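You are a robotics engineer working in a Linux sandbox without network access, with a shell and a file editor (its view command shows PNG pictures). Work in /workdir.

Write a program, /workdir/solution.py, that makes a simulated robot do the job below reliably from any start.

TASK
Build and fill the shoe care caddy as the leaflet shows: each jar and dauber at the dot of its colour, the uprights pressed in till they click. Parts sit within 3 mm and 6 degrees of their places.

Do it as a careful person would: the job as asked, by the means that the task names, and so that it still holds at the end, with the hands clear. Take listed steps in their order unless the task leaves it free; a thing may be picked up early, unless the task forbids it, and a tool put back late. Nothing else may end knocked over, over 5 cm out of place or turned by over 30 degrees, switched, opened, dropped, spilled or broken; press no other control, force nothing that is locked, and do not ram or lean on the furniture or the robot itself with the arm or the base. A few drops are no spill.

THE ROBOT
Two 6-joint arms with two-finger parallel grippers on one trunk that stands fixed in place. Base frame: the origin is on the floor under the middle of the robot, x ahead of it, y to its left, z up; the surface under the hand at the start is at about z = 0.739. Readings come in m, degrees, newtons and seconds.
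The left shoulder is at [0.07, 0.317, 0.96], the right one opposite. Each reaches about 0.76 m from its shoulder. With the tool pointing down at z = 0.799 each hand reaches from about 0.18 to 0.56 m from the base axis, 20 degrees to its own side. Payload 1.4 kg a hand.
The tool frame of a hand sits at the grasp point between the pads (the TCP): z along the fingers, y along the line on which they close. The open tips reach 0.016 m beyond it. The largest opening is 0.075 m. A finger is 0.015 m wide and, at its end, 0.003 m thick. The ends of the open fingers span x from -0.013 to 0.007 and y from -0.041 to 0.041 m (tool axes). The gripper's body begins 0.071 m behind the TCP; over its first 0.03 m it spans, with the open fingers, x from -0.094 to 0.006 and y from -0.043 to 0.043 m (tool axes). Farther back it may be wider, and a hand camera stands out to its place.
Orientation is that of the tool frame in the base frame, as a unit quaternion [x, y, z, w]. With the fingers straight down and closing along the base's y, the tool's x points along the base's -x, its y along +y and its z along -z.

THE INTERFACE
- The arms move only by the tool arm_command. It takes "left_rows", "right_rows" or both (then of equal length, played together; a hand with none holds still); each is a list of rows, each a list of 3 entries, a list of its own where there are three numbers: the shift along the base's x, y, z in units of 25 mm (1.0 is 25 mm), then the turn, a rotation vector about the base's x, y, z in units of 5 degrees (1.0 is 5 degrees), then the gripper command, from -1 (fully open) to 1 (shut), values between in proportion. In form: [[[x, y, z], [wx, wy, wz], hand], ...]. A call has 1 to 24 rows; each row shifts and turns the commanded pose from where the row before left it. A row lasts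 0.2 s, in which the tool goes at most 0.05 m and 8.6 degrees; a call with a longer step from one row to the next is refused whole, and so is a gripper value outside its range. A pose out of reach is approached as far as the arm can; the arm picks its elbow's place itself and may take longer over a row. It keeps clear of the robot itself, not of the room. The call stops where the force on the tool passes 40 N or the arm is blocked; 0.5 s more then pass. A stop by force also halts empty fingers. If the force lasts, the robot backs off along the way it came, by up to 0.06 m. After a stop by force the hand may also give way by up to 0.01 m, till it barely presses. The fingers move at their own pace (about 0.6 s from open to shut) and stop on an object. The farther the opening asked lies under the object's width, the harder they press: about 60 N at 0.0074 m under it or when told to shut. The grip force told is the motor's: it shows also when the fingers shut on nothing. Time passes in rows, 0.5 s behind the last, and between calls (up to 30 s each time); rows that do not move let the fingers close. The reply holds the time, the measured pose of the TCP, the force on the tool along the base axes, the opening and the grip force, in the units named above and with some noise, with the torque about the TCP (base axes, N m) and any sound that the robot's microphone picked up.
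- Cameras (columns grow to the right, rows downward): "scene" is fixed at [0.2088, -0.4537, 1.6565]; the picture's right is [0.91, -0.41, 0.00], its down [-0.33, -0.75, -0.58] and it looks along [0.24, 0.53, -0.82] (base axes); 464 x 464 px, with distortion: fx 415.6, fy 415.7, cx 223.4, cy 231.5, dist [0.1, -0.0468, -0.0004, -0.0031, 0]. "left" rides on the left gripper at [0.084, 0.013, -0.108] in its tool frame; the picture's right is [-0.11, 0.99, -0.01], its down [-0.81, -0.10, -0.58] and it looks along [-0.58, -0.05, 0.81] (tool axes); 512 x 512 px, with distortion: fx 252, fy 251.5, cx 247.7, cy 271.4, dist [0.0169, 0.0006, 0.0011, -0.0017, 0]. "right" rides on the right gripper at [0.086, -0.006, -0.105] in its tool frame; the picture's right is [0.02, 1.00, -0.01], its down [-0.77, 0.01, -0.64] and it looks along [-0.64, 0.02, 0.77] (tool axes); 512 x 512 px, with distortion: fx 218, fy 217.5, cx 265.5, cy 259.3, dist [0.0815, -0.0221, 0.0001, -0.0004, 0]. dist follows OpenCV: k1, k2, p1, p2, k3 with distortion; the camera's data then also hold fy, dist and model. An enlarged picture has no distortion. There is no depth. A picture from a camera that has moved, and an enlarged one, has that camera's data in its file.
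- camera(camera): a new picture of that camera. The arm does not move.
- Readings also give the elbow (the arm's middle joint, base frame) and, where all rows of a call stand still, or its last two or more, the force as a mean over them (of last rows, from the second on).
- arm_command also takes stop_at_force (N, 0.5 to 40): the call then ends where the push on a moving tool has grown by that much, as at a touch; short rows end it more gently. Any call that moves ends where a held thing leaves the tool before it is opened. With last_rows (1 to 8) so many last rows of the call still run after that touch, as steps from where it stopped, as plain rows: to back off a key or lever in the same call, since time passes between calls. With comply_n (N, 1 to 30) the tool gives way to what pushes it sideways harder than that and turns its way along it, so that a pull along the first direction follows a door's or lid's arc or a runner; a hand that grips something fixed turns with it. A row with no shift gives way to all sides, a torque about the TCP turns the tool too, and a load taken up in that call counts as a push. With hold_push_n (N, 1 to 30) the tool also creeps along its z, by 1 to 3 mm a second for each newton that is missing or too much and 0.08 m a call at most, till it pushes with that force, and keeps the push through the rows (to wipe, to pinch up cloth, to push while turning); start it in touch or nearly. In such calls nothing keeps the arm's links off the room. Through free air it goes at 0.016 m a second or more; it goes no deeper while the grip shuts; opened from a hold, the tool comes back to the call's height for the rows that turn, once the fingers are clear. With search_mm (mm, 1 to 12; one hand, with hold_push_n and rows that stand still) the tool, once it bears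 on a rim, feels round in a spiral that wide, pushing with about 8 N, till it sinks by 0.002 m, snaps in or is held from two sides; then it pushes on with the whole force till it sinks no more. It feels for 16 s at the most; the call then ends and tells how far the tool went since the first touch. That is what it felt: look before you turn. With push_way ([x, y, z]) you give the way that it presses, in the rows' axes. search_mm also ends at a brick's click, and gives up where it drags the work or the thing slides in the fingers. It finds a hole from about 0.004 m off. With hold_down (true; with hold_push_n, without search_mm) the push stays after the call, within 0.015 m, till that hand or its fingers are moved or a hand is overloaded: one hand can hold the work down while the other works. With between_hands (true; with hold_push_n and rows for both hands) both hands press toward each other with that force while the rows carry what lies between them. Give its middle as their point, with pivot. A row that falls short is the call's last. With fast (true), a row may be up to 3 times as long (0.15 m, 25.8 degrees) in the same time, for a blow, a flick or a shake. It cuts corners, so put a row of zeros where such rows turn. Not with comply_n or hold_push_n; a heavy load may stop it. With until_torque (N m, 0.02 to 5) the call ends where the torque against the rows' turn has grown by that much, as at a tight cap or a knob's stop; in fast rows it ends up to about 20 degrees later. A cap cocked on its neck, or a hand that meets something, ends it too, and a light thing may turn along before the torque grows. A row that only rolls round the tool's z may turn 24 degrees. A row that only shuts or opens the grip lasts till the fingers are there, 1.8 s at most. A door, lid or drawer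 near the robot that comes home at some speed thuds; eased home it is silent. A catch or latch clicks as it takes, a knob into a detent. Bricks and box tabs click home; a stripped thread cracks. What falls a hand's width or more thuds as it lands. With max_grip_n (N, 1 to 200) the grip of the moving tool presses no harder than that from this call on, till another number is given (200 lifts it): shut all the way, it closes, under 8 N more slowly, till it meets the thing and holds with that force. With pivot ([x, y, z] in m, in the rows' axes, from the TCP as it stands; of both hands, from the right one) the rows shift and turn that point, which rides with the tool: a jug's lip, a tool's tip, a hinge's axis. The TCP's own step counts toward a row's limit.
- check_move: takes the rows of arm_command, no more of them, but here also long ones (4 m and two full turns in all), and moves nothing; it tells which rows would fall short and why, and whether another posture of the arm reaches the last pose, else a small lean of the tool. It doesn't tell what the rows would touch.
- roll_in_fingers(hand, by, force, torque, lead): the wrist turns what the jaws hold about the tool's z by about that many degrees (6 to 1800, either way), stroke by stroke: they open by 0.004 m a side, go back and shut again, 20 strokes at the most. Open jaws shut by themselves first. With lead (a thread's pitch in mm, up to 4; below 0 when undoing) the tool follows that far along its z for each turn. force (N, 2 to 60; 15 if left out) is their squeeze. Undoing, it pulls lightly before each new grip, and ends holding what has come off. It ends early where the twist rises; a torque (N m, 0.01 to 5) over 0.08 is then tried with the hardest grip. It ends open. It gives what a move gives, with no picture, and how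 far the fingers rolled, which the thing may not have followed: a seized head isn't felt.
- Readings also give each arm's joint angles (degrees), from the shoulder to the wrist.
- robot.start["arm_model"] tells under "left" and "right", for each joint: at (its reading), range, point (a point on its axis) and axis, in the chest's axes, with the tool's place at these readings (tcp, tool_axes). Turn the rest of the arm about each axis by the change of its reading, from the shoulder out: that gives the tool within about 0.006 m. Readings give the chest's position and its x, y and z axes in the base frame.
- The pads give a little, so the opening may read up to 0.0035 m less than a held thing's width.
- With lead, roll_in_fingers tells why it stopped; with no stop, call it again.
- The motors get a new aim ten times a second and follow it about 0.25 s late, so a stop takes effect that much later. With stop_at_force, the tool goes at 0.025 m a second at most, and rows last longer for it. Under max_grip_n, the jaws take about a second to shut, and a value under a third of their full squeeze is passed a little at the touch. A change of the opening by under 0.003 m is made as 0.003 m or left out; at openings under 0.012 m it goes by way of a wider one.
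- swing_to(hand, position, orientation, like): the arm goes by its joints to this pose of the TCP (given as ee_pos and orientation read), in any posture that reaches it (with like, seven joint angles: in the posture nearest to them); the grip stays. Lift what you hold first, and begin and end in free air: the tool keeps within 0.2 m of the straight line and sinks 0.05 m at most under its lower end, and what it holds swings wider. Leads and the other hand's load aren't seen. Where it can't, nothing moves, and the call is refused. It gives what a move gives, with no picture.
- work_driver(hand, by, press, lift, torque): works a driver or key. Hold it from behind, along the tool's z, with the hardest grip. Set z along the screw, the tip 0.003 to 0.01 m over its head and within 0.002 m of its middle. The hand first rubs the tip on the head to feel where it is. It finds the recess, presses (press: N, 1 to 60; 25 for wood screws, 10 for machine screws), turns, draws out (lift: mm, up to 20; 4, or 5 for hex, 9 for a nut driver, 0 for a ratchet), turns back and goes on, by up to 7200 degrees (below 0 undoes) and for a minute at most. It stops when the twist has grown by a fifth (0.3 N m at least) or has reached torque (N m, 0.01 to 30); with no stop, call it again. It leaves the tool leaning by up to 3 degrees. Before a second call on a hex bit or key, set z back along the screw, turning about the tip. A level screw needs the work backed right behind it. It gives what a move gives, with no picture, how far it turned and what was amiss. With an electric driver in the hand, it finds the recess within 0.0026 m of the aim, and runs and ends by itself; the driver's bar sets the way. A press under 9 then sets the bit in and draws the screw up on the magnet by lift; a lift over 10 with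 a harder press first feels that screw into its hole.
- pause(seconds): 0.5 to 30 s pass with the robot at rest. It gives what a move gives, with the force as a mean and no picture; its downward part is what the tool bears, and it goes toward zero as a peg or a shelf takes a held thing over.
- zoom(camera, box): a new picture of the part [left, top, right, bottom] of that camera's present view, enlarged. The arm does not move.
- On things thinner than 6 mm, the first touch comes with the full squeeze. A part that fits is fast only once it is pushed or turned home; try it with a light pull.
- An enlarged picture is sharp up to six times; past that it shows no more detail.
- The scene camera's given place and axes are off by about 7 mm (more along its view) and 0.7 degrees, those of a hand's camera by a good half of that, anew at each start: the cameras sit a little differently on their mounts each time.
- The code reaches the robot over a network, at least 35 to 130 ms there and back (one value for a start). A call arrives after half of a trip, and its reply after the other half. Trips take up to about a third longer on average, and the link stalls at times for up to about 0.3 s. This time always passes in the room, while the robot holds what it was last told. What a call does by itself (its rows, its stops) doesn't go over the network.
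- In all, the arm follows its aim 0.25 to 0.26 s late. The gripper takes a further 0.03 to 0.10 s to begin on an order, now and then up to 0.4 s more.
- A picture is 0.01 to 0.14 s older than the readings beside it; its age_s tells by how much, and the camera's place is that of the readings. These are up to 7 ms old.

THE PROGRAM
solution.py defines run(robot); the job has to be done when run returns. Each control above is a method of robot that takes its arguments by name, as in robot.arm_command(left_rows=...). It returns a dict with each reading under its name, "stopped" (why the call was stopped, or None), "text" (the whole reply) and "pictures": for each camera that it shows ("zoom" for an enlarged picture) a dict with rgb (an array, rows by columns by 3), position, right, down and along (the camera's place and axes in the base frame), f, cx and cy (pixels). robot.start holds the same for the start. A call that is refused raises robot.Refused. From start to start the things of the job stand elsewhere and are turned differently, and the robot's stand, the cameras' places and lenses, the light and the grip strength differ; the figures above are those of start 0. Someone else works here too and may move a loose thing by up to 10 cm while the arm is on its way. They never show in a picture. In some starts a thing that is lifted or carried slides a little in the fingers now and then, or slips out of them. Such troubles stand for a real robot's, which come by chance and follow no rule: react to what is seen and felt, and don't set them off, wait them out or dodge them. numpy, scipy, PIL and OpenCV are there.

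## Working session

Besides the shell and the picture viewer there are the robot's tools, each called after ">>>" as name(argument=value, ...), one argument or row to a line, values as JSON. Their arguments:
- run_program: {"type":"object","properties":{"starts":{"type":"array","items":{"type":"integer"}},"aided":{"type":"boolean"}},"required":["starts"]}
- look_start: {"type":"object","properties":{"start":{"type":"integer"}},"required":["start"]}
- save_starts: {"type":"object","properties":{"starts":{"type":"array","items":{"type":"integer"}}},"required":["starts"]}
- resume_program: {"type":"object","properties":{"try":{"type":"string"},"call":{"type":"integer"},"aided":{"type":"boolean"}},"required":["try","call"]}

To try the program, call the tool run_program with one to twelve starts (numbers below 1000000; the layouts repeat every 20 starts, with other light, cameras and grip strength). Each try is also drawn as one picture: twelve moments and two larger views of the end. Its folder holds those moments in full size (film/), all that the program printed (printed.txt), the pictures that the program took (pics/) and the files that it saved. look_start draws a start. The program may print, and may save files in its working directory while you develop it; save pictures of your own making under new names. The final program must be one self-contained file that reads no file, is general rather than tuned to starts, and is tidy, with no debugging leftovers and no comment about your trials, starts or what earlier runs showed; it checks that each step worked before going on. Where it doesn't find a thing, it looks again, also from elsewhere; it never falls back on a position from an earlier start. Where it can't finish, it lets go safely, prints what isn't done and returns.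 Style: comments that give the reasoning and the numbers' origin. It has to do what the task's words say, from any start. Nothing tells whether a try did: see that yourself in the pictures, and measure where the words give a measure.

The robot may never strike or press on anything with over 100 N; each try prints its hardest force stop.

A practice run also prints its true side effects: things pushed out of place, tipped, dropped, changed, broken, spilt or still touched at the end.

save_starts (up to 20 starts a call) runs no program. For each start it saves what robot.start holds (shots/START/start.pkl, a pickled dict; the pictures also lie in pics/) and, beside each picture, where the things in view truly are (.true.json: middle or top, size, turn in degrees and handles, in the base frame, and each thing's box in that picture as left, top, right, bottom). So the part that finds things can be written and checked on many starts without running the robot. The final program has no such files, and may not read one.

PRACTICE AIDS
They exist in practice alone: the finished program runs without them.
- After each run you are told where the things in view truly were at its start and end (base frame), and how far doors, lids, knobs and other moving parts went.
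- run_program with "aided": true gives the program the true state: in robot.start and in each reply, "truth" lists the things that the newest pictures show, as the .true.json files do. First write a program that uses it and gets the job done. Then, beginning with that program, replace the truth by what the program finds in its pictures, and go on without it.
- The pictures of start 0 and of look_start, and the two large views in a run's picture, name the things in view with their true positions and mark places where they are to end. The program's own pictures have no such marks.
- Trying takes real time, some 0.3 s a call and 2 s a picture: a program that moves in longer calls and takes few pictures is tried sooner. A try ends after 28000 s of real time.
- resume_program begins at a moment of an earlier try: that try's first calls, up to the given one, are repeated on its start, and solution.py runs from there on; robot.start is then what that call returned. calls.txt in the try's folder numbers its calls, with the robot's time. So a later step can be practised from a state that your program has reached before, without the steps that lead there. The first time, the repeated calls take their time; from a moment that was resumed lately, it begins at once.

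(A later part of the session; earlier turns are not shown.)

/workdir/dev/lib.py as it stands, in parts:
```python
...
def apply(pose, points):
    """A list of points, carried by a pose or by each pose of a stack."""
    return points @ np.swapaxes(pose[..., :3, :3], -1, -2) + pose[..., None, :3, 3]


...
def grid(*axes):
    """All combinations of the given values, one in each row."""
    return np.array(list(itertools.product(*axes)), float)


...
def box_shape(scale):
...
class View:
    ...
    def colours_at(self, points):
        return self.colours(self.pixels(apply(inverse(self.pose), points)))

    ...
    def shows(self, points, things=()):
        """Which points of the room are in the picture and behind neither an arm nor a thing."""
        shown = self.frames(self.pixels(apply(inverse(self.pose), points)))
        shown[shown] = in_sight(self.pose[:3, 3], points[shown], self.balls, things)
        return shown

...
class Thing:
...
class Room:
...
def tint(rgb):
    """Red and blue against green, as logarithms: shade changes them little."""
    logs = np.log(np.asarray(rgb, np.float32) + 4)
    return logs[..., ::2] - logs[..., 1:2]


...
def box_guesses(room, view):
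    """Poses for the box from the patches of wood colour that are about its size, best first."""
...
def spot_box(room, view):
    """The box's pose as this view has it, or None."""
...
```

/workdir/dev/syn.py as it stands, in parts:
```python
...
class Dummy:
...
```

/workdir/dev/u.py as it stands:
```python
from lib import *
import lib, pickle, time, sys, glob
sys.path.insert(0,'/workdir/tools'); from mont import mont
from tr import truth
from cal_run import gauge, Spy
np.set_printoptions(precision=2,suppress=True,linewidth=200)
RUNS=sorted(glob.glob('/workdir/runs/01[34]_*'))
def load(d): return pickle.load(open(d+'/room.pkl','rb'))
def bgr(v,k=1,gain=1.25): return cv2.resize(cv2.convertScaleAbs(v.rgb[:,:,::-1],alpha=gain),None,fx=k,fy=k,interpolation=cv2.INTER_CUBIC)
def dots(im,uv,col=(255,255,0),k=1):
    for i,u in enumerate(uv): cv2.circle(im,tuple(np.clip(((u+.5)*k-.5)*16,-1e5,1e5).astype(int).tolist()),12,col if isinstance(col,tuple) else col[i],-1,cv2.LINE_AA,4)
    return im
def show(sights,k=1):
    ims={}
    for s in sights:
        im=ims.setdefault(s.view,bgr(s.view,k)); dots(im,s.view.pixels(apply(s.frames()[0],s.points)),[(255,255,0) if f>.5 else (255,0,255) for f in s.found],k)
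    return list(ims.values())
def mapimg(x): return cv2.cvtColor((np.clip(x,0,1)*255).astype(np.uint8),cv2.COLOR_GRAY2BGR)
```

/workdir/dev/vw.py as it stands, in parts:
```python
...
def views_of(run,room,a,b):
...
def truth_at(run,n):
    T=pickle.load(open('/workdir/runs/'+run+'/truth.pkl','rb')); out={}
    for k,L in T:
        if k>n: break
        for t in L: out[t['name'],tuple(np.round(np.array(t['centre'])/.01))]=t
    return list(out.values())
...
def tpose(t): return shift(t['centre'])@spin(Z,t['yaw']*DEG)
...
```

View /workdir/tmp/a.png

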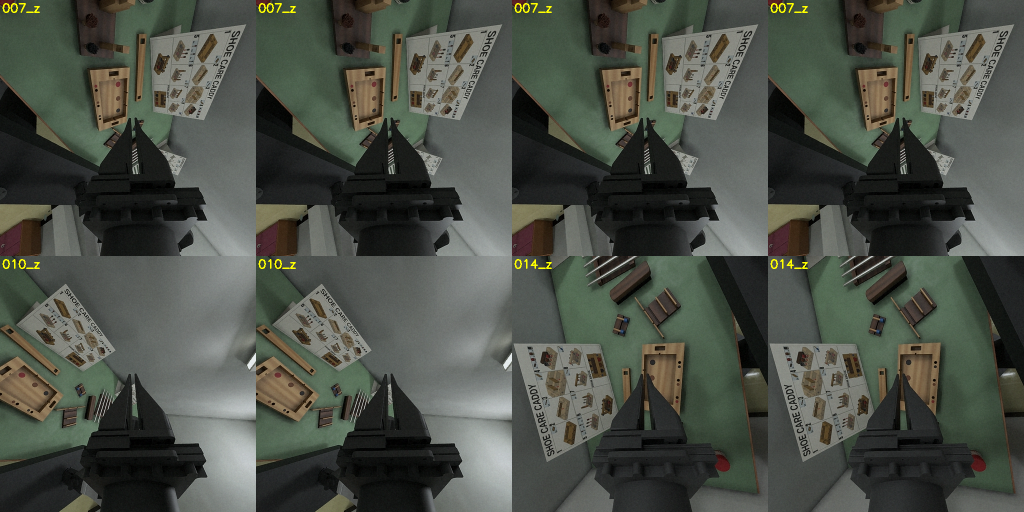

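```bash
cd /workdir && ls && ls runs | tail -15 && wc -l src/*.py && cat src/55_calibrate.py
```

```text
dev
exp
pics
runs
shots
solution.py
src
src_033
start0
tmp
tools
041_start72
041_start73
041_start74
041_start75
041_start85
042_start66
042_start67
042_start69
042_start76
042_start77
042_start78
042_start79
042_start80
042_start82
042_start92
    21 src/00_head.py
    88 src/10_geometry.py
   135 src/20_shapes.py
   195 src/25_kit.py
   235 src/30_vision.py
   334 src/40_arm.py
   218 src/50_room.py
   221 src/55_calibrate.py
   532 src/60_find.py
   342 src/65_plan.py
   133 src/70_handle.py
   336 src/75_seat.py
   173 src/80_job.py
  2963 total
# ------------------------------------------------------------------------------------------------
# Calibration. The readings are off by degrees, so each hand first looks at the box from many
# postures. That gives the arms' errors, the kit's scale, the table's height and the box's place.
# ------------------------------------------------------------------------------------------------
def tint(rgb):
    """Red and blue against green, as logarithms: shade changes them little."""
    logs = np.log(np.asarray(rgb, np.float32) + 4)
    return logs[..., ::2] - logs[..., 1:2]


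def lookouts(room, arm, count=3000):
    """Random postures that keep the hand above everything, with the camera's pose in each."""
    joints = arm.mirrored(RANDOM.uniform((-80, -25, -55, 45, -40, -110),
                                              (75, 45, 25, 84, 40, 110), (count, 6)))
    balls = arm.balls(joints, arm.width)
    joints = joints[(balls[..., Z] - balls[..., 3]).min(1) > room.table + TALLEST + 0.02]
    joints = joints[room.clearance(arm, joints, arm.width) > 20 * MM]
    return joints, arm.frames(joints)[-1] @ arm.mount


def in_clear_view(arm, cameras, points):
    """Which points each camera pose has in the part of its view that the gripper leaves free."""
    local = apply(inverse(cameras), points)
    across, down = np.moveaxis(local[..., :2] / np.maximum(local[..., 2:], MM), -1, 0)
    edge = 0.43 * arm.picture_size / arm.focal
    return (np.abs(across) < edge) & (down > -edge) & (down < np.minimum(np.abs(across) - 0.2, 0.1))


def go_and_view(room, arm, points, but=(), eyes=(), other=None):
    """Takes a hand to a close and free view of the points, from another side than the given eyes.

    other is a stack of the other arm's balls in the postures that it is about to take; the first
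    one is to be seen past.
    """
    target = points.mean(0)
    nearest = 0.19 + length(points - target).max() / 2
    bearing, zenith, roll, up, aside = RANDOM.uniform(
        (0, 20, 0, 15, -25), (360, 65, 360, 38, 25), (30000, 5)).T * DEG
    distance = RANDOM.uniform(nearest, 0.55, len(bearing))
    cameras = (shift(target) @ spin(Z, bearing) @ spin(Y, np.pi - zenith) @ shift(-distance[:, None] * UP)
               @ spin(Z, roll) @ spin(Y, aside) @ spin(X, -up))
    joints = arm.joints_for(cameras @ inverse(arm.mount))
    rays = unit(cameras[:, :3, 3] - target)
    # Near, slanting, at an angle to the other eyes, and with the wrist not far from straight.
    worth = np.sin(zenith) ** 0.5 / distance / (1 + length(joints[:, 4:] * (0.6, 0.3)) ** 2)
    for eye in eyes:
        worth *= length(np.cross(rays, unit(eye - target)))
    if other is None:
        other = arm.other.present_balls()[None]
    index = np.flatnonzero(arm.room(joints) > 6 * DEG)
    index = index[room.gap_to_room(arm.balls(joints[index], arm.opening)) > 25 * MM][:600]
    index = index[room.clearance(arm, joints[index], arm.opening, np.vstack(other)) > 22 * MM]
    hiding = room.obstacles(but)
    shown = [np.mean(in_clear_view(arm, camera, points) & in_sight(camera[:3, 3], points, other[0], hiding))
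             for camera in cameras[index]]
    room.travel_to_best(arm, joints[index], worth[index] * np.square(shown))


def fit_box(room, view, pose, sigma, tolerance):
    """Fits the camera to the box. Returns the match, the camera in the box's frame, its spread."""
    camera = view.pose
    for _ in range(2):
        link = Link(camera, sigma)
        sights = [Sight(view, room.box.shape, link, [Link(pose, spread(1e-3, 1e-3))])]
        information = fit(sights, tolerance)
        camera, tolerance = link.pose, 2 * MM
    # The outline of half a box is 400 pixels long at the least, which makes over 120 points.
    quality = match(sights) * (len(sights[0].points) > 120)
    return quality, inverse(pose) @ camera, np.linalg.inv(information)[:6, :6]


def box_guesses(room, view):
    """Poses for the box from the patches of wood colour that are about its size, best first."""
    red, blue = np.moveaxis(tint(view.rgb), -1, 0)
    guesses = []
    # The cameras' colour casts differ, so several limits for "yellow enough" are tried.
    for limit in (0.5, 0.7, 0.9):
        wood = ndimage.binary_opening(ndimage.binary_fill_holes((red - blue > limit) & (red > 0)),
                                      iterations=4)
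        for outline in cv2.findContours(wood.astype(np.uint8), cv2.RETR_EXTERNAL,
                                        cv2.CHAIN_APPROX_SIMPLE)[0]:
            points = view.on_level(outline[:, 0], room.table + BOX_HEIGHT / 2 * MM)[:, :2] / MM
            middle, sides, angle = cv2.minAreaRect(points.astype(np.float32))
            misfit = np.abs(np.log((np.sort(sides) + 1) / (BOX_WIDTH + 15, BOX_LENGTH + 15))).sum()
            if misfit < 0.8 and cv2.contourArea(points.astype(np.float32)) > 0.55 * np.prod(sides):
                turn = spin(Z, (angle + 90 * (sides[0] < sides[1])) * DEG)
                guesses.append((misfit, shift((*np.multiply(middle, MM), room.table)) @ turn))
    return [pose for _, pose in sorted(guesses, key=lambda guess: guess[0])]


def spot_box(room, view):
    """The box's pose as this view has it, or None."""
    for guess in box_guesses(room, view)[:3]:
        for attempt in range(8):
            stray = strays(1, spread((12, 12, 0), (0, 0, 5)) * (attempt > 1))[0]
            start = guess @ spin(Z, np.pi * attempt) @ stray
            quality, camera, _ = fit_box(room, view, start, spread(40, 6), 12 * MM)
            if quality > 0.55:
                # The outline fits either way round; the holes and the dots decide.
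                about = view.pose @ inverse(camera) @ spin(Z, np.pi)
                rival = fit_box(room, view, about, spread(40, 6), 6 * MM)
                if max(quality, rival[0]) > 0.7:
                    return view.pose @ inverse(camera if quality > rival[0] else rival[1])
    return None


def find_box(room, arm, hint):
    """Looks towards the hint, then at ever wider places round it, till the hand sees the box."""
    joints, cameras = lookouts(room, arm)
    target = hint
    for attempt in range(14):
        around = circle(target, 0.2)
        downward = unit(cameras[:, :3, 3] - target)[:, Z]
        room.travel_to_best(arm, joints, in_clear_view(arm, cameras, around).mean(1) + downward
                            + RANDOM.uniform(0, 0.1, len(joints)))
        view = arm.zoom(arm.centre, arm.picture_size)
        pose = spot_box(room, view)
        if pose is not None:
            return pose
        guesses = box_guesses(room, view)
        target = (guesses[0][:3, 3] if guesses and attempt % 2 == 0 else
                  hint + RANDOM.uniform(-1, 1, 3) * (0.15, 0.35, 0))
    raise Trouble(f"the {arm.name} hand's camera does not find the box")


def solve_calibration(room, records):
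    """Fits the arms' errors and the box to the records. Returns each record's miss in sigmas."""
    count = len(CALIBRATION_SPREAD)

    def misses(values):
        room.box.pose = shift(values[:3]) @ spin(Z, values[3])
        room.scale = values[4]
        for arm, errors in zip(room.arms, values[5:].reshape(2, count)):
            arm.calibration = USUAL_CALIBRATION + errors * CALIBRATION_SPREAD
        rows = []
        for view, in_box, weights in records:
            # A picture cannot tell a large box from a near one, so the camera's distance scales.
            seen = room.box.pose @ shift((room.scale - 1) * in_box[:3, 3]) @ in_box
            expected = view.arm.true_camera(view.postures[0][1], view.stated_pose)
            rows.append(weights @ twist(inverse(seen) @ expected))
        return np.concatenate([*rows, values[5:], [(room.scale - 1) / 0.05, (values[Z] - 0.739) / 0.01]])

    start = np.r_[room.box.pose[:3, 3], heading(room.box.pose), room.scale,
                  np.ravel([(arm.calibration - USUAL_CALIBRATION) / CALIBRATION_SPREAD for arm in room.arms])]
    left_over = misses(least_squares(misses, start, x_scale="jac", max_nfev=8).x)
    return length(left_over[:6 * len(records)].reshape(-1, 6))


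def calibrate(room, views_per_arm=10):
    """Calibrates both arms on the box. Returns the wide views that were taken on the way."""
    records, views = [], []
    room.box = Thing("box", box_shape(1.0))
    for arm in room.arms:
        arm.calibration = USUAL_CALIBRATION
    for arm in room.arms:
        hint = np.array([0.42, 0, room.table]) if room.box.pose is None else room.box.pose[:3, 3]
        seen = find_box(room, arm, hint)
        if room.box.pose is None:
            room.box.pose = shift((*seen[:2, 3], room.table)) @ spin(Z, heading(seen))
        visited, wanted = [], len(records) + views_per_arm
        while len(records) < wanted:
            if len(visited) > 2 * views_per_arm:
                raise Trouble("the box is not where it was first seen")
            visited.append(arm.joints)
            view = arm.look_at(apply(seen, room.box.shape.corners), 0.02)
            quality, in_box, doubt = fit_box(room, view, seen, spread(30, 5), 10 * MM)
            if quality < 0.65 and (seen := spot_box(room, view)) is not None:
                quality, in_box, doubt = fit_box(room, view, seen, spread(30, 5), 2 * MM)
            if quality > 0.65:
                # Play in the gears, which no calibration takes up, adds to the picture's doubt.
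                doubt = doubt + np.diag(spread(0.5, 0.12) ** 2)
                records.append((view, in_box, np.linalg.cholesky(np.linalg.inv(doubt)).T))
                if solve_calibration(room, records).max() > 10:
                    raise Trouble("the views of the box do not agree")
            views += arm.look_round()

            # Next comes the posture least like those so far, of those that show most of the box.
            joints, cameras = lookouts(room, arm)
            shown = in_clear_view(arm, cameras, room.box.corners).mean(1)
            unlike = length((joints[:, None] - visited) * (1, 1, 1, 1.5, 1.5, 0.6)).min(1)
            near = length(cameras[:, :3, 3] - room.box.middle) < 0.6
            if len(records) < wanted:
                room.travel_to_best(arm, joints, unlike * np.minimum(shown, 0.9) ** 4 * (0.2 + near))
            # The model has the nominal size, so it shows as the true box does from nearer or farther.
            eye = (arm.tool @ arm.mount)[:3, 3]
            seen = shift((eye - room.box.pose[:3, 3]) * (1 - 1 / room.scale)) @ room.box.pose
        room.park(arm)
    room.table = room.box.pose[Z, 3]
    room.box.shape = box_shape(room.scale)
    for view in views:
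        view.relocate()
    return views


def survey(room, views, count):
    """Adds wide views of the table round the box, each of what has been seen least so far."""
    spots = grid(np.arange(0.05, 0.86, 0.04), np.arange(-0.8, 0.81, 0.04), [room.table + 0.02])
    reach = np.minimum(*[length((spots - arm.shoulder)[:, :2]) for arm in room.arms])
    spots = spots[(length(spots - room.box.middle) < 0.7) & (reach < 0.8)
                  & (beyond(room.table_edges, spots) < 0.12) & (room.stand.distance(spots) > 0.04)]

    def detail(arm, cameras):
        rays = cameras[:, None, :3, 3] - spots
        return in_clear_view(arm, cameras, spots) * unit(rays)[..., Z] * (0.4 / length(rays)) ** 2

    def unhidden(cameras):
        return np.array([in_sight(eye, spots, np.zeros((0, 4)), room.things()) for eye in cameras[:, :3, 3]])

    seen, counted = np.zeros(len(spots)), 0
    for arm in room.free_arms():
        room.park(arm.other)
        for _ in range(count):
            for view in views[counted::2]:
                seen += (detail(view.arm, view.pose[None]) * unhidden(view.pose[None]))[0]
            counted = len(views)
            joints, cameras = lookouts(room, arm)
            best = np.argsort(np.sqrt(detail(arm, cameras)) @ np.exp(-seen))[-60:]
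            gains = np.sqrt(detail(arm, cameras[best]) * unhidden(cameras[best])) @ np.exp(-seen)
            room.travel_to_best(arm, joints[best], gains)
            views += arm.look_round()
    return views
```

```bash
cd /workdir && cat src/30_vision.py
```

```text
# ------------------------------------------------------------------------------------------------
# Pictures, and the fit of shapes to the edges in them.
# ------------------------------------------------------------------------------------------------
CAMERA_SPREAD = spread(1.2, 0.25)       # of a hand camera's pose once the arm is calibrated


class View:
    """An enlarged picture from a hand's camera; enlarged pictures are free of distortion."""

    def __init__(self, picture, arm):
        self.rgb = cv2.GaussianBlur(np.asarray(picture["rgb"], np.uint8), (0, 0), 0.8)
        self.size = len(self.rgb)
        self.focal = picture["f"]
        self.centre = np.array([picture["cx"], picture["cy"]])
        self.stated_pose = stated_camera(picture)
        self.arm = arm
        self.postures = [(each, each.joints, each.width) for each in (arm, arm.other)]
        self.labels = {}
        self.relocate()

    def relocate(self):
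        """Works out, by the present calibration, where the camera and both arms were."""
        self.pose = self.arm.true_camera(self.postures[0][1], self.stated_pose)
        self.balls = np.vstack([arm.balls(joints, width) for arm, joints, width in self.postures])

    def pixels(self, points):
        """Where points given in the camera's frame show."""
        return points[..., :2] / np.maximum(points[..., 2:], MM) * self.focal + self.centre

    def frames(self, pixels):
        return ((pixels > 4) & (pixels < self.size - 5)).all(-1)

    def colours(self, pixels):
        where = np.asarray(pixels, np.float32).reshape(len(pixels), -1, 2)
        found = cv2.remap(self.rgb, where, None, cv2.INTER_LINEAR, borderMode=cv2.BORDER_REPLICATE)
        return found.reshape(pixels.shape[:-1] + (3,)).astype(np.float32)

    def colours_at(self, points):
        return self.colours(self.pixels(apply(inverse(self.pose), points)))

    def on_level(self, pixels, height):
        """Where the rays through these pixels meet a level plane."""
        rays = np.c_[(pixels - self.centre) / self.focal, np.ones(len(pixels))] @ self.pose[:3, :3].T
        return self.pose[:3, 3] + rays * (height - self.pose[Z, 3]) / np.minimum(rays[:, 2:], -0.05)

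    def shows(self, points, things=()):
        """Which points of the room are in the picture and behind neither an arm nor a thing."""
        shown = self.frames(self.pixels(apply(inverse(self.pose), points)))
        shown[shown] = in_sight(self.pose[:3, 3], points[shown], self.balls, things)
        return shown

    def edges_across(self, pixels, normals, reach):
        """The four strongest edges within reach of each pixel along its normal: offset, weight."""
        steps = np.arange(-reach - 2, reach + 3)
        line = pixels[:, None] + steps[:, None] * normals[:, None]
        aside = (normals[:, ::-1] * (-1.5, 1.5))[:, None]
        profile = sum(self.colours(line + side * aside) for side in (-1, 0, 1)) / 3
        slope = length(profile[:, 2:] - profile[:, :-2])
        before, here, after = slope[:, :-2], slope[:, 1:-1], slope[:, 2:]
        contrast = here * ((here > before) & (here >= after)) / (length(profile[:, 2:-2]) + 40)
        offsets = steps[2:-2] + (before - after) / np.minimum(2 * (before + after) - 4 * here, -1e-6)
        best = np.argsort(-contrast, axis=1)[:, :4]
        # Grain and noise stay near 2 % contrast; an edge between two faces has 10 % or more.
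        weights = np.clip((np.take_along_axis(contrast, best, 1) - 0.02) / 0.08, 0, 1)
        return np.take_along_axis(offsets, best, 1), weights


def slopes_of(rgb):
    """Contrast across the columns and across the rows, in per cent; the filter gives 48 for a step of 1."""
    logs = np.log(rgb + np.float32(8))
    return np.array([cv2.Sobel(logs, -1, *order, ksize=5) for order in ((1, 0), (0, 1))]) * 100 / 48


def edges_of(slopes):
    """Which pixels lie on an edge with 4 % contrast, and 8 % somewhere along it, and their normals."""
    edges = cv2.Canny(*(50 * slopes).astype(np.int16), 50 * 4, 50 * 8, L2gradient=True) > 0
    slopes = slopes[:, edges]
    strongest = np.hypot(*slopes).argmax(1)
    return edges, unit(slopes[:, np.arange(len(strongest)), strongest].T)


def stated_camera(picture):
    pose = shift(picture["position"])
    axes = np.array([picture["right"], picture["down"], picture["along"]]).T
    pose[:3, :3] = Rotation.from_matrix(axes).as_matrix()
    return pose


def in_sight(eye, points, balls, things=()):
    """Which points have a free line to the eye. 3 mm on each ball close the gaps between them."""
    rays, centres = unit(points - eye), balls[:, :3] - eye
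    along = rays @ centres.T
    passes = length(centres) ** 2 - along ** 2 > (balls[:, 3] + 3 * MM) ** 2
    # The balls of the camera's own housing and stalk lie at the eye, out of its view.
    aside = (along < 0) | (along > length(points - eye)[:, None]) | (length(centres) < 0.05)
    free = (passes | aside).all(1)
    for thing in things:
        centre = thing.middle - eye
        near = free & (length(np.cross(rays, centre)) < thing.shape.radius)
        if near.any():
            local = inverse(thing.pose)
            free[near] = ~thing.shape.crossed(place(local, eye), apply(local, points[near]),
                                              0.7 * MM).any(1)
    return free


class Link:
    """An uncertain pose. Its spread is given in the frame of the pivot, which it turns about."""

    def __init__(self, pose, sigma, pivot=None):
        self.pivot = pose if pivot is None else pivot
        self.rest = inverse(self.pivot) @ pose
        self.sigma = sigma
        self.change = np.zeros(6)

    @property
    def pose(self):
        return self.pivot @ nudge(self.change) @ self.rest


class Sight:
    """The edges of a shape that a view shows.

    camera is the view's own link and chain leads from the room to the shape, so one fit can join
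    both cameras, the box and a part that hangs on one camera's hand.
    """

    def __init__(self, view, shape, camera, chain, hiding=(), floor=None):
        self.view, self.camera, self.chain = view, camera, chain
        to_camera = self.frames()[0]
        index = shape.edges_seen_from(inverse(to_camera)[:3, 3])
        # Keep a point every few pixels, so that far and foreshortened edges count for less.
        ends = [view.pixels(apply(to_camera, shape.points[index] + side * shape.steps[index]))
                for side in (-0.5, 0.5)]
        drawn = np.cumsum(length(ends[1] - ends[0]) * view.frames(ends[0]) * view.frames(ends[1]))
        index = index[np.diff(drawn // max(3.0, drawn.max(initial=0) / 600), prepend=0) > 0]
        shown = view.shows(apply(view.pose @ to_camera, shape.points[index]), hiding)
        if floor is not None:
            shown &= apply(camera.pose @ to_camera, shape.points[index])[:, Z] > floor
        self.points, self.steps = shape.points[index[shown]], shape.steps[index[shown]]
        self.found = np.zeros(len(self.points))

    def frames(self):
        """The shape's frame and each link's pivot, as the camera has them."""
        frame = inverse(self.camera.pose)
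        pivots = [(self.camera, -1, frame @ self.camera.pivot @ shift(self.camera.change[:3]))]
        for link in self.chain:
            pivots.append((link, 1, frame @ link.pivot @ shift(link.change[:3])))
            frame = frame @ link.pose
        return frame, pivots

    def search(self, tolerance):
        """Looks for edges on both sides of where the links now put the shape's."""
        frame = self.frames()[0]
        points = apply(frame, self.points)
        pixels = self.view.pixels(points)
        ahead = self.view.pixels(apply(frame, self.points + 0.1 * self.steps))
        self.normals = unit(ahead - pixels)[:, ::-1] * (1, -1)
        self.per_metre = self.view.focal / max(np.median(points[:, Z]), 0.05)
        self.window = max(tolerance * self.per_metre, 0.7)
        offsets, self.weights = self.view.edges_across(pixels, self.normals,
                                                       int(2.5 * self.window) + 1)
        self.targets = (pixels * self.normals).sum(1)[:, None] + offsets

    def equations(self, links):
        """Weighted misses of the edge points, and how they change with the links."""
        frame, pivots = self.frames()
        points = apply(frame, self.points)
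        misses = self.targets - (self.view.pixels(points) * self.normals).sum(1)[:, None]
        belief = self.weights * np.exp(-0.5 * (misses / self.window) ** 2)
        total = belief.sum(1)
        self.found = np.minimum(1.3 * total / (total + 0.3), 1)
        depth = np.maximum(points[:, 2:], MM)
        inward = -(self.normals * points[:, :2]).sum(1, keepdims=True) / depth
        slope = np.c_[self.normals, inward] * self.view.focal / depth
        rows = np.zeros((len(points), len(links), 6))
        for link, sign, pivot in pivots:
            lever = np.cross(points - pivot[:3, 3], slope)
            rows[:, links.index(link)] += sign * np.c_[slope @ pivot[:3, :3], lever @ pivot[:3, :3]]
        # Neighbouring points share the model's error, so each counts as good to only about 1 mm.
        weight = np.sqrt(self.found / (2 + (MM * self.per_metre) ** 2 + (2 * self.window) ** 2))
        return (rows.reshape(len(points), -1) * weight[:, None],
                (belief * misses).sum(1) / (total + 1e-9) * weight)


def fit(sights, tolerance, finest=0.3 * MM):
    """Moves the links till the edges match, narrowing the search. Returns the information matrix."""
    links = list(dict.fromkeys(link for s in sights for link in (s.camera, *s.chain)))
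    sigma = np.concatenate([link.sigma for link in links])
    sights = [sight for sight in sights if len(sight.points)]
    rounds = int(np.ceil(np.log(tolerance / finest) / np.log(1.7))) + 1
    for window in np.geomspace(tolerance, finest, rounds):
        for sight in sights:
            sight.search(window)
        for _ in range(3):
            information = np.diag(sigma ** -2.0)
            pull = -np.concatenate([link.change for link in links]) / sigma ** 2
            for sight in sights:
                rows, misses = sight.equations(links)
                information += rows.T @ rows
                pull += rows.T @ misses
            for link, step in zip(links, np.linalg.solve(information, pull).reshape(-1, 6)):
                link.change = link.change + step
    return information


def rarity(steps):
    """Any straight strip has a plank's long edges, so the edges of a rarer direction count for more."""
    ways = np.abs(steps).argmax(1)
    weights = (np.bincount(ways)[ways] + 20.0) ** -0.8
    return weights / weights.sum()


def match(sights):
    """The share of the expected edge points that the last fit found; a few points prove nothing."""
    found = np.concatenate([sight.found for sight in sights])
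    return found @ rarity(np.vstack([sight.steps for sight in sights])) * min(len(found) / 30, 1)


def best_of(tries, link, links, fit_once, enough=0.95):
    """Repeats a fit with one link started at random. Keeps the best one and returns its match.

    A thin part's two edges look alike, so a single fit may settle on the wrong one.
    """
    start, results = [each.change for each in links], []
    while len(results) < tries and not any(quality > enough for quality, _ in results):
        for each, change in zip(links, start):
            each.change = change
        if results:
            link.change = link.change + RANDOM.normal(size=6) * link.sigma
        results.append((fit_once(), [each.change for each in links]))
    quality, best = max(results, key=lambda result: result[0])
    for each, change in zip(links, best):
        each.change = change
    return quality
```

```bash
cd /workdir && ls runs/042_start69 runs/042_start69/pics | head -60; cat runs/042_start69/printed.txt | head; cat dev/vw.py; cat dev/drv.py; cat tools/P
```

```text
runs/042_start69:
calls.txt
film
film.png
log.txt
moves.pkl
pics
printed.txt
solution.py
truth.pkl

runs/042_start69/pics:
000_left.json
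000_left.png
000_right.json
000_right.png
000_scene.json
000_scene.png
007_zoom.json
007_zoom.png
010_zoom.json
010_zoom.png
014_zoom.json
014_zoom.png
018_zoom.json
018_zoom.png
022_zoom.json
022_zoom.png
026_zoom.json
026_zoom.png
030_zoom.json
030_zoom.png
034_zoom.json
034_zoom.png
037_zoom.json
037_zoom.png
041_zoom.json
041_zoom.png
045_zoom.json
045_zoom.png
048_zoom.json
048_zoom.png
052_zoom.json
052_zoom.png
055_zoom.json
055_zoom.png
063_zoom.json
063_zoom.png
065_zoom.json
065_zoom.png
068_zoom.json
068_zoom.png
072_zoom.json
072_zoom.png
076_zoom.json
076_zoom.png
077_zoom.json
077_zoom.png
081_zoom.json
081_zoom.png
"""views_of(run, room, a, b): the views of calls a..b, rebuilt from pics and moves"""
from mv import *
import json
def views_of(run,room,a,b):
    d='/workdir/runs/'+run; calls=[l.split() for l in open(d+'/calls.txt')]
    zs=[int(c[0]) for c in calls if c[0].isdigit() and c[-1]=='zoom']
    fs=sorted(glob.glob(d+'/pics/*_zoom.png'),key=lambda f:int(f.split('/')[-1].split('_')[0]))
    M=pickle.load(open(d+'/moves.pkl','rb')); out=[]
    for n,f in zip(zs,fs):
        if not a<=n<=b: continue
        p=json.load(open(f[:-3]+'json')); p['rgb']=cv2.imread(f)[:,:,::-1].copy()
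        for arm in room.arms:
            m=[m for m in M if m[0]<=n and m[1]==arm.name][-1]; arm.joints=m[5]; arm.width=m[8]; arm.stated_tool=arm.stated(m[4]); arm.aim=arm.stated(m[3])
        arm=min(room.arms,key=lambda arm:length((arm.stated_tool@arm.stated_mount)[:3,3]-p['position']))
        v=View(p,arm); v.call=n; out.append(v)
    import collections
    C=collections.Counter((v.focal,*v.centre) for v in out)
    for v in out: v.wide=C[(v.focal,*v.centre)]>2 and v.focal>300
    return out
def truth_at(run,n):
    T=pickle.load(open('/workdir/runs/'+run+'/truth.pkl','rb')); out={}
    for k,L in T:
        if k>n: break
        for t in L: out[t['name'],tuple(np.round(np.array(t['centre'])/.01))]=t
    return list(out.values())
def first_cp(run): return min(int(f.split('cp')[-1][:-4]) for f in glob.glob(f'/workdir/runs/{run}/cp*.pkl'))
def tpose(t): return shift(t['centre'])@spin(Z,t['yaw']*DEG)
def gauge_of(run):
    n=first_cp(run); room=cp(run,n); T=pickle.load(open('/workdir/runs/'+run+'/truth.pkl','rb'))
    b=[t for k,L in T if k<=n for t in L if t['name']=='caddy box'][-1]
    return room.box.pose@shift(room.box.shape.middle)@inverse(tpose(b))
"""development driver: logging, checkpoints, overlays, score from the truth"""
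import lib, pickle, time, traceback, os, re, sys, gzip
from lib import *
sys.path.insert(0,'/workdir/tools'); from mont import mont
np.set_printoptions(precision=2,suppress=True,linewidth=200)
CFG=eval(open('/workdir/dev/cfg.txt').read())
class Spy:
    def __init__(s,robot,n=0): s.robot=robot; s.start=robot.start; s.Refused=robot.Refused; s.n=n; s.last=None
    def call(s,n,k):
        r=getattr(s.robot,n)(**k); s.n+=1; s.last=r
        if r.get('truth'): TRUTH.append((s.n,r['truth']))
        extra=[l for l in r['text'].split('\n') if 'hear' in l or 'sound' in l]
        if r.get('stopped') or extra: print('!!',s.n,r.get('stopped') or '',*extra)
        return r
    def __getattr__(s,n):
        if n.startswith('__'): raise AttributeError(n)
        return lambda **k: s.call(n,k)
    def __getstate__(s): return dict(n=s.n)
def overlay(sights,name):
    from u import show
    mont(show(sights),name,2)
def wrap(owner,name,after):
    f=getattr(owner,name)
    def g(*a,**k):
        try: return f(*a,**k)
        finally: after(*a)
    setattr(owner,name,g)
def hook():
    def looked(f,*a):
        if not hasattr(f,'seat'): return
        t=twist(inverse(f.seat)@f.arm.tool@f.part.in_hand)/spread(1,1)
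        print('  %d'%SPY[0].n,'off %.1f %.1f %.1f rot %.1f %.1f %.1f'%tuple(t),'push %.0f %.0f %.0f'%tuple(f.push()*1000),'m',*['%d'%(100*s.found.mean()) if len(s.found) else '-' for s in LAST[::-1]])
    wrap(lib.Fitting,'look',looked)
    wrap(lib.Watch,'add',lambda w,*a: overlay(LAST,'w%04d.jpg'%SPY[0].n))
    def fitted(s,*a): LAST[:]=s
    wrap(lib,'fit',fitted)
    wrap(lib,'fit_resting',lambda room,part,views,*a: len(views)<4 and overlay(LAST,'r%04d.jpg'%SPY[0].n))
    wrap(lib.Arm,'play',lambda a,aims: MOVES.append((SPY[0].n,a.name,len(aims),solve_joints(shift(a.shoulder),a.aim),solve_joints(shift(a.shoulder),a.stated_tool),a.joints,SPY[0].last.get(a.name+'_wrist_force'),a.held and a.held.name,a.width)))
SKIP=[];LAST=[];MOVES=[];TRUTH=[];SPY=[]
def save(room,tag):
    n=SPY[0].n; print('CHECKPOINT',n,tag,'cpu %.0f'%time.process_time()); pickle.dump(room,gzip.open('cp%d.pkl'%n,'wb',1))
def resume():
    room=pickle.load(gzip.open('/workdir/runs/%s/cp%d.pkl'%CFG['resume'],'rb')); K=kinds_of_parts(room.scale)
    for a in room.arms: a.robot=SPY[0]
    for p in [room.box]+room.parts:
        p.kind=K[p.kind.name]; p.shape=p.kind.shape
    return room
def induce():
    rng=np.random.default_rng(int(abs(SPY[0].start['pictures']['left']['f'])*1000)); send=lib.Arm.send; up=lib.pick_up; left={}; seen=collections.Counter()
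    def pick(room,part,leg):
        seen[part]+=1; left.clear(); up(room,part,leg)
        if seen[part]==1 and rng.random()<CFG['drop']: left[part]=int(rng.integers(*CFG.get('when',(3,40))))
    def snd(a,rows):
        if a.held in left and a.opening==0:
            k=left[a.held]; left[a.held]-=len(rows)
            if k<len(rows):
                print('DROP',a.held.name,SPY[0].n); left.clear(); z=[[0,0,0],[0,0,0]]; o=max(1-2*(a.width+.02)/.075,-1)
                send(a,(rows[:k]+[r[:2]+[o] for r in rows[k:k+2]]+[z+[o]])[-24:]); send(a,[[[0,0,.8],[0,0,0],o]]); a.aim=a.stated_tool; send(a,[z+[1]]); return 'the held thing left the tool'
        return send(a,rows)
    lib.pick_up=pick; lib.Arm.send=snd; ff=lib.find_part; saved=set()
    def fallen(room,ov,part,rests):
        n=SPY[0].n; new=part.lost_at is not None and part.lost_at.tobytes() not in saved
        if new: saved.add(part.lost_at.tobytes()); pickle.dump((room,ov,part),gzip.open('ff%d.pkl'%n,'wb',1))
        ok=ff(room,ov,part,rests)
        if part.lost_at is not None: print('FALLEN',n,*([int(part.askew),*(part.middle*1000).astype(int)] if ok else ['NO']))
        return ok
    lib.find_part=fallen; rec=lib.recover
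    def recover(room,failures):
        if failures>CFG.get('patience',3): 
            p=next(p for p in room.parts if not p.done); print('GIVE UP',p.name); p.done=True; SKIP.append(p); room.catches.holding+=p.name=='upright'
            if len(SKIP)>CFG.get('skips',1): raise KeyError('patience')
        try: rec(room,failures)
        finally:
            for p in SKIP: p.done=True
    lib.recover=recover
def run(robot):
    hook(); out=sys.stdout; sys.stdout=open('log.txt','w',buffering=1); SPY[:]=[Spy(robot,CFG['resume'][1] if CFG.get('resume') else 0)]
    try:
        step=lib.advance_part
        lib.advance_part=lambda room,part: (save(room,part.name),step(room,part))
        if CFG.get('resume'): room=resume(); lib.Room.__init__=lambda s,r: vars(s).update(vars(room)); lib.get_ready=lib.place_box=lambda room: None
        if CFG.get('drop'): induce()
        ss=lib.is_still_seated; lib.is_still_seated=lambda r,p: p in SKIP or ss(r,p)
        if CFG.get('only'):
            b=lib.build
            def build(room):
                for p in room.parts: p.done=not any(k in p.name for k in CFG['only'])
                SKIP[:]=skip=[p for p in room.parts if p.done]; CFG['skips']=len(skip)+2
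                room.catches.holding=sum(p.name=='upright' for p in skip)
                b(room)
                if CFG.get('exp'): __import__(CFG['exp']).experiment(room,SPY[0])
            lib.build=build
        lib.run(SPY[0])
    except Exception: print('CRASH',repr(sys.exception()),[(f.name,f.lineno) for f in traceback.extract_tb(sys.exception().__traceback__) if f.name!='g'])
    for c in ('scene','left','right'): SPY[0].camera(camera=c)
    sys.stdout=out; pickle.dump(MOVES,open('moves.pkl','wb')); pickle.dump(TRUTH,open('truth.pkl','wb'))
#!/usr/bin/env python3
"""P run scale cols n...: montage of the pictures (or wN / rN overlays, or fN film frames) of these calls"""
import sys,glob,cv2
sys.path.insert(0,'/workdir/tools'); from mont import mont
d=glob.glob('/workdir/runs/'+sys.argv[1])[0]; calls=[l.split() for l in open(d+'/calls.txt')]
pics=[int(c[0]) for c in calls if c[0].isdigit() and c[-1] in('zoom','camera')]
ims=[]
for a in sys.argv[4:]:
    if a[0] in 'wr': f=min(glob.glob(d+'/%s[0-9]*.jpg'%a[0]),key=lambda f:abs(int(f[-8:-4])-int(a[1:])))
    elif a[0]=='f': f=sorted(glob.glob(d+'/film/*'))[int(a[1:])]
    else: f=min(glob.glob(d+'/pics/*.png'),key=lambda f:abs(int(f.split('/')[-1].split('_')[0])-int(a)))
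    ims.append(cv2.putText(cv2.imread(f),f.split('/')[-1][:5],(4,24),0,.8,(0,255,255),2))
mont(ims,'/workdir/tmp/a.png',int(sys.argv[3]),float(sys.argv[2]))
```

```bash
cd /workdir && cat runs/042_start69/log.txt | head -20; cat dev/t17.py | head -30; cat dev/t36.py | head -20; cat dev/mv.py; tools/P 042_start69 0.6 3 7 10 14 18 22 26
```

```text
Trouble: the left hand's camera does not find the box.
Trouble: the left hand's camera does not find the box.
Trouble: the left hand's camera does not find the box.
Not done: all parts, the uprights' click.
from vw import *
def fresh(run,n):
    room=cp(run,n); K=kinds_of_parts(room.scale)
    for p in [room.box]+room.parts: p.kind=K[p.kind.name]; p.shape=p.kind.shape
    room.stand=Room(__import__('syn').Dummy(0)).stand
    for a in room.arms: vars(a).setdefault('mishaps',[]); vars(a).setdefault('sounds',collections.Counter())
    for p in [room.box]+room.parts:
        for k,v in vars(Part(p.kind)).items(): vars(p).setdefault(k,v)
    for a in room.arms: vars(a).setdefault('tint_bias',np.zeros(2))
    vars(room).setdefault('sides',[]); return room
if __name__=='__main__':
  for run,n in (('021_start3',665),('021_start3',706),('021_start2',640)):
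    room=fresh(run,n); p=room.parts[3]; c,leg=plan_carry(room,p); print(c,leg.arm.name,p.box is not None,leg.end is not None)
from t32 import *
def top(view,room,img):
    plane=np.array([(0,CELL,0,0),(CELL,0,0,0),(*MAP_ORIGIN,room.table,1)]).T; local=(inverse(view.pose)@plane)[:3]
    lens=np.array([(view.focal,0,view.centre[0]),(0,view.focal,view.centre[1]),(0,0,1)])
    return cv2.warpPerspective(img,lens@local,MAP_CELLS[::-1],flags=cv2.WARP_INVERSE_MAP|cv2.INTER_LINEAR)
def first_views(run):
    room=fresh(run,first_cp(run)); V=[v for v in views_of(run,room,0,first_cp(run)) if v.wide][:56]; return room,V
if __name__=='__main__':
    room,V=first_views('028_start34'); ov=Overview(room,V)
    S=np.array([ov.layer(v,room.table,[])!=UNSEEN for v in V]); I=sum(top(v,room,v.rgb).astype(float)*s[...,None] for v,s in zip(V,S))/(S.sum(0)[...,None]+1e-3)
    v=best_views(V,np.array([[x,.41,room.table] for x in (.3,.4,.5,.6)]),[],2)
    cv2.imwrite('/workdir/tmp/a.png',np.hstack([I[::-1,::-1,::-1][:,:500]*1.3]+[cv2.resize(x.rgb[...,::-1],(480,480)) for x in v]))
"""mv.py run [a b]: moves of these calls, or those where the lead first grew large"""
from u import *
import gzip
def cp(run,n):
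    f=max((f for f in glob.glob(f'/workdir/runs/{run}/cp*.pkl') if int(f.split('cp')[-1][:-4])<=n),key=lambda f:int(f.split('cp')[-1][:-4]),default=None) or min(glob.glob(f'/workdir/runs/{run}/cp*.pkl'),key=len)
    return pickle.load(gzip.open(f))
if __name__=='__main__':
  for d in sorted(glob.glob('/workdir/runs/'+sys.argv[1]+'*')):
    run=d[14:]; M=pickle.load(open(d+'/moves.pkl','rb')); J={}; last=-99; room=cp(run,9999); print(run)
    for m in M:
        J[m[1]]=m[5]; lead=(m[3]-m[4])/DEG; big=abs(lead[:3]).max()>3.5
        if (int(sys.argv[2])<=m[0]<=int(sys.argv[3])) if len(sys.argv)>2 else big and m[0]-last>25:
            a=room.arms[m[1]=='right']; A=a.balls(m[5],m[8]); B=a.other.balls(J.get(a.other.name,a.other.joints),.01)
            D=length(A[:,None,:3]-B[:,:3])-A[:,None,3]-B[:,3]; i=np.array(cheapest(D))-HAND_COUNT; S=room.stand.distance(A[:,:3])-A[:,3]; S[HAND_COUNT:HAND_COUNT+3]=9
            print(m[0],m[1][0],m[2],'q',*(m[5]/DEG).astype(int),'lead',*lead.round().astype(int),'F%.0f'%length(np.array(m[6])),m[7] or '','arms %d'%(D.min()*1000),*i,'stand %d'%(S.min()*1000),S.argmin()-HAND_COUNT,'tcp',*(a.frames(m[5])[-1][:3,3]*1000).astype(int))
        if big: last=m[0]
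```

View /workdir/tmp/a.png

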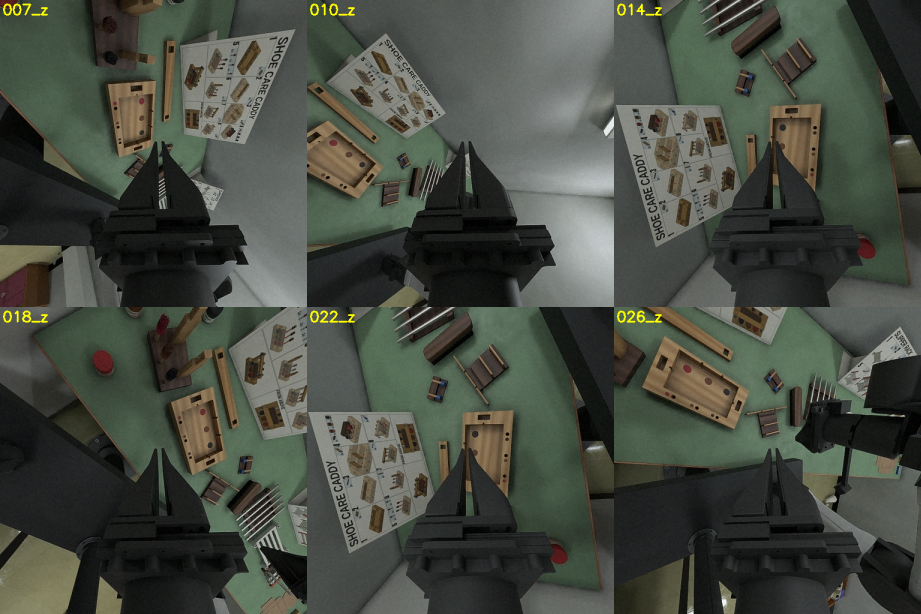

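```bash
cd /workdir/dev && cat syn.py | head -30; cat > t68.py <<'E'
from t17 import *
import syn
def boot(run):
    """a fresh Room from the saved start of the same layout, with views of the run's first pictures"""
    room=Room(syn.Dummy(0)); room.box=Thing('box',box_shape(1.0))
    for a in room.arms: a.calibration=USUAL_CALIBRATION
    return room
if __name__=='__main__':
  for run in sys.argv[1:]:
    room=boot(run); V=views_of(run,room,0,60)
    for v in V:
        red,blue=np.moveaxis(tint(v.rgb),-1,0)
        T=[t for t in truth_at(run,999) if t['name']=='caddy box'][0]
        pts=apply(tpose(T),grid(np.linspace(-.08,.08,9),np.linspace(-.04,.04,5),[0.0])); sh=v.shows(pts)
        t=tint(v.colours_at(pts[sh])) if sh.any() else np.zeros((1,2))
        G=box_guesses(room,v)
        print(run,v.call,sh.mean().round(2),'red %.2f r-b %.2f'%(np.median(t[:,0]),np.median(t[:,0]-t[:,1])),len(G),[np.round((g[:2,3]-T['centre'][:2])*1000) for g in G], spot_box(room,v) is not None)
E
python t68.py 042_start69 042_start76
```

```text
"""rooms made from the true layouts, without pictures"""
from u import *
class Dummy:
    def __init__(s,n): s.start=pickle.load(open(f'/workdir/shots/{n}/start.pkl','rb'))
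def true_pose(part,t):
    R=spin(Z,t['yaw']*DEG)@(ON_SIDE if part.kind.name=='peg' else np.eye(4))
    return shift(t['centre'])@R@shift(-part.shape.middle)
def assign(room,T,G=np.eye(4)):
    T=list(T)
    for p in room.parts:
        for t in T:
            if t['name'].endswith(p.kind.name) and (p.colour or '') in t['name']: p.pose=G@true_pose(p,t); T.remove(t); break
def synth(n):
    room=Room(Dummy(n)); T=truth(n); b=T[[t['name'] for t in T].index('caddy box')]
    room.scale=b['size'][0]/.2775; room.table=b['foot_top_z'][0]; room.box.pose=shift(b['centre'][:2]+[room.table])@spin(Z,b['yaw']*DEG)
    dc=lib.dot_colours; lib.dot_colours=lambda *a:CREAMS[::-1]; room.parts=list_parts(room,[]); lib.dot_colours=dc; assign(room,T)
    room.walls=ConvexHull(grid((-1,1.2),(-1,1))).equations; room.clutter[:]=0
    for p in room.things():
        if p.kind.rack and p.kind.name!='long divider': room.clutter[footprints([p],.03 if p.kind.name!='peg' else .01)]=p.kind.rack
    room.bare=(room.clutter==0)&(CELL_PLACES[...,0]>.16)
    for a in room.arms: a.joints=a.mirrored(PARKED); a.stated_tool=a.stated(a.joints)
    return room
042_start69 6 1.0 red 0.17 r-b 0.45 1 [array([ 801., -197.])] False
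042_start69 8 0.89 red 0.18 r-b 0.46 0 [] False
042_start69 11 0.82 red 0.19 r-b 0.49 0 [] False
042_start69 14 1.0 red 0.17 r-b 0.45 0 [] False
042_start69 17 0.82 red 0.19 r-b 0.48 0 [] False
042_start69 20 1.0 red 0.18 r-b 0.47 0 [] False
042_start69 23 0.82 red 0.18 r-b 0.48 0 [] False
042_start69 26 1.0 red 0.17 r-b 0.46 0 [] False
042_start69 28 0.33 red 0.17 r-b 0.45 0 [] False
042_start69 31 1.0 red 0.18 r-b 0.45 0 [] False
042_start69 34 0.36 red 0.18 r-b 0.47 0 [] False
042_start69 36 1.0 red 0.17 r-b 0.44 0 [] False
042_start69 39 0.04 red 0.18 r-b 0.46 0 [] False
042_start69 41 1.0 red 0.18 r-b 0.45 0 [] False
042_start69 47 1.0 red 0.18 r-b 0.46 0 [] False
042_start69 49 1.0 red 0.20 r-b 0.50 0 [] False
042_start69 51 1.0 red 0.20 r-b 0.52 1 [array([ 61., -70.])] False
042_start69 54 1.0 red 0.18 r-b 0.46 0 [] False
042_start69 57 1.0 red 0.20 r-b 0.50 0 [] False
042_start69 58 1.0 red 0.20 r-b 0.51 0 [] False
042_start76 6 1.0 red 0.25 r-b 0.64 0 [] False
042_start76 9 0.89 red 0.26 r-b 0.64 0 [] False
042_start76 11 0.13 red 0.26 r-b 0.67 1 [array([ 421., -215.])] False
042_start76 13 0.36 red 0.26 r-b 0.67 0 [] False
042_start76 16 0.96 red 0.25 r-b 0.64 0 [] False
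042_start76 18 1.0 red 0.24 r-b 0.64 1 [array([54., 46.])] False
042_start76 20 1.0 red 0.26 r-b 0.64 0 [] False
042_start76 22 1.0 red 0.24 r-b 0.64 1 [array([957., 177.])] False
042_start76 25 1.0 red 0.26 r-b 0.66 0 [] False
042_start76 27 1.0 red 0.25 r-b 0.64 0 [] False
042_start76 30 1.0 red 0.24 r-b 0.64 1 [array([55., 51.])] False
042_start76 33 1.0 red 0.25 r-b 0.64 0 [] False
042_start76 36 1.0 red 0.25 r-b 0.64 2 [array([114., 232.]), array([64., 51.])] False
042_start76 39 0.89 red 0.26 r-b 0.65 0 [] False
042_start76 44 1.0 red 0.26 r-b 0.66 1 [array([ 898., -122.])] False
042_start76 46 0.0 red 0.00 r-b 0.00 1 [array([131., -95.])] False
042_start76 49 1.0 red 0.26 r-b 0.67 1 [array([1081.,   19.])] False
042_start76 51 0.0 red 0.00 r-b 0.00 0 [] False
042_start76 53 0.91 red 0.25 r-b 0.66 1 [array([109., 230.])] False
042_start76 56 0.04 red 0.26 r-b 0.66 1 [array([139.,  22.])] False
042_start76 59 1.0 red 0.25 r-b 0.64 1 [array([140., 232.])] False
```

```bash
cd /workdir && tools/P 042_start76 0.6 3 7 10 22 26 30 34
```

```text
(no output)
```

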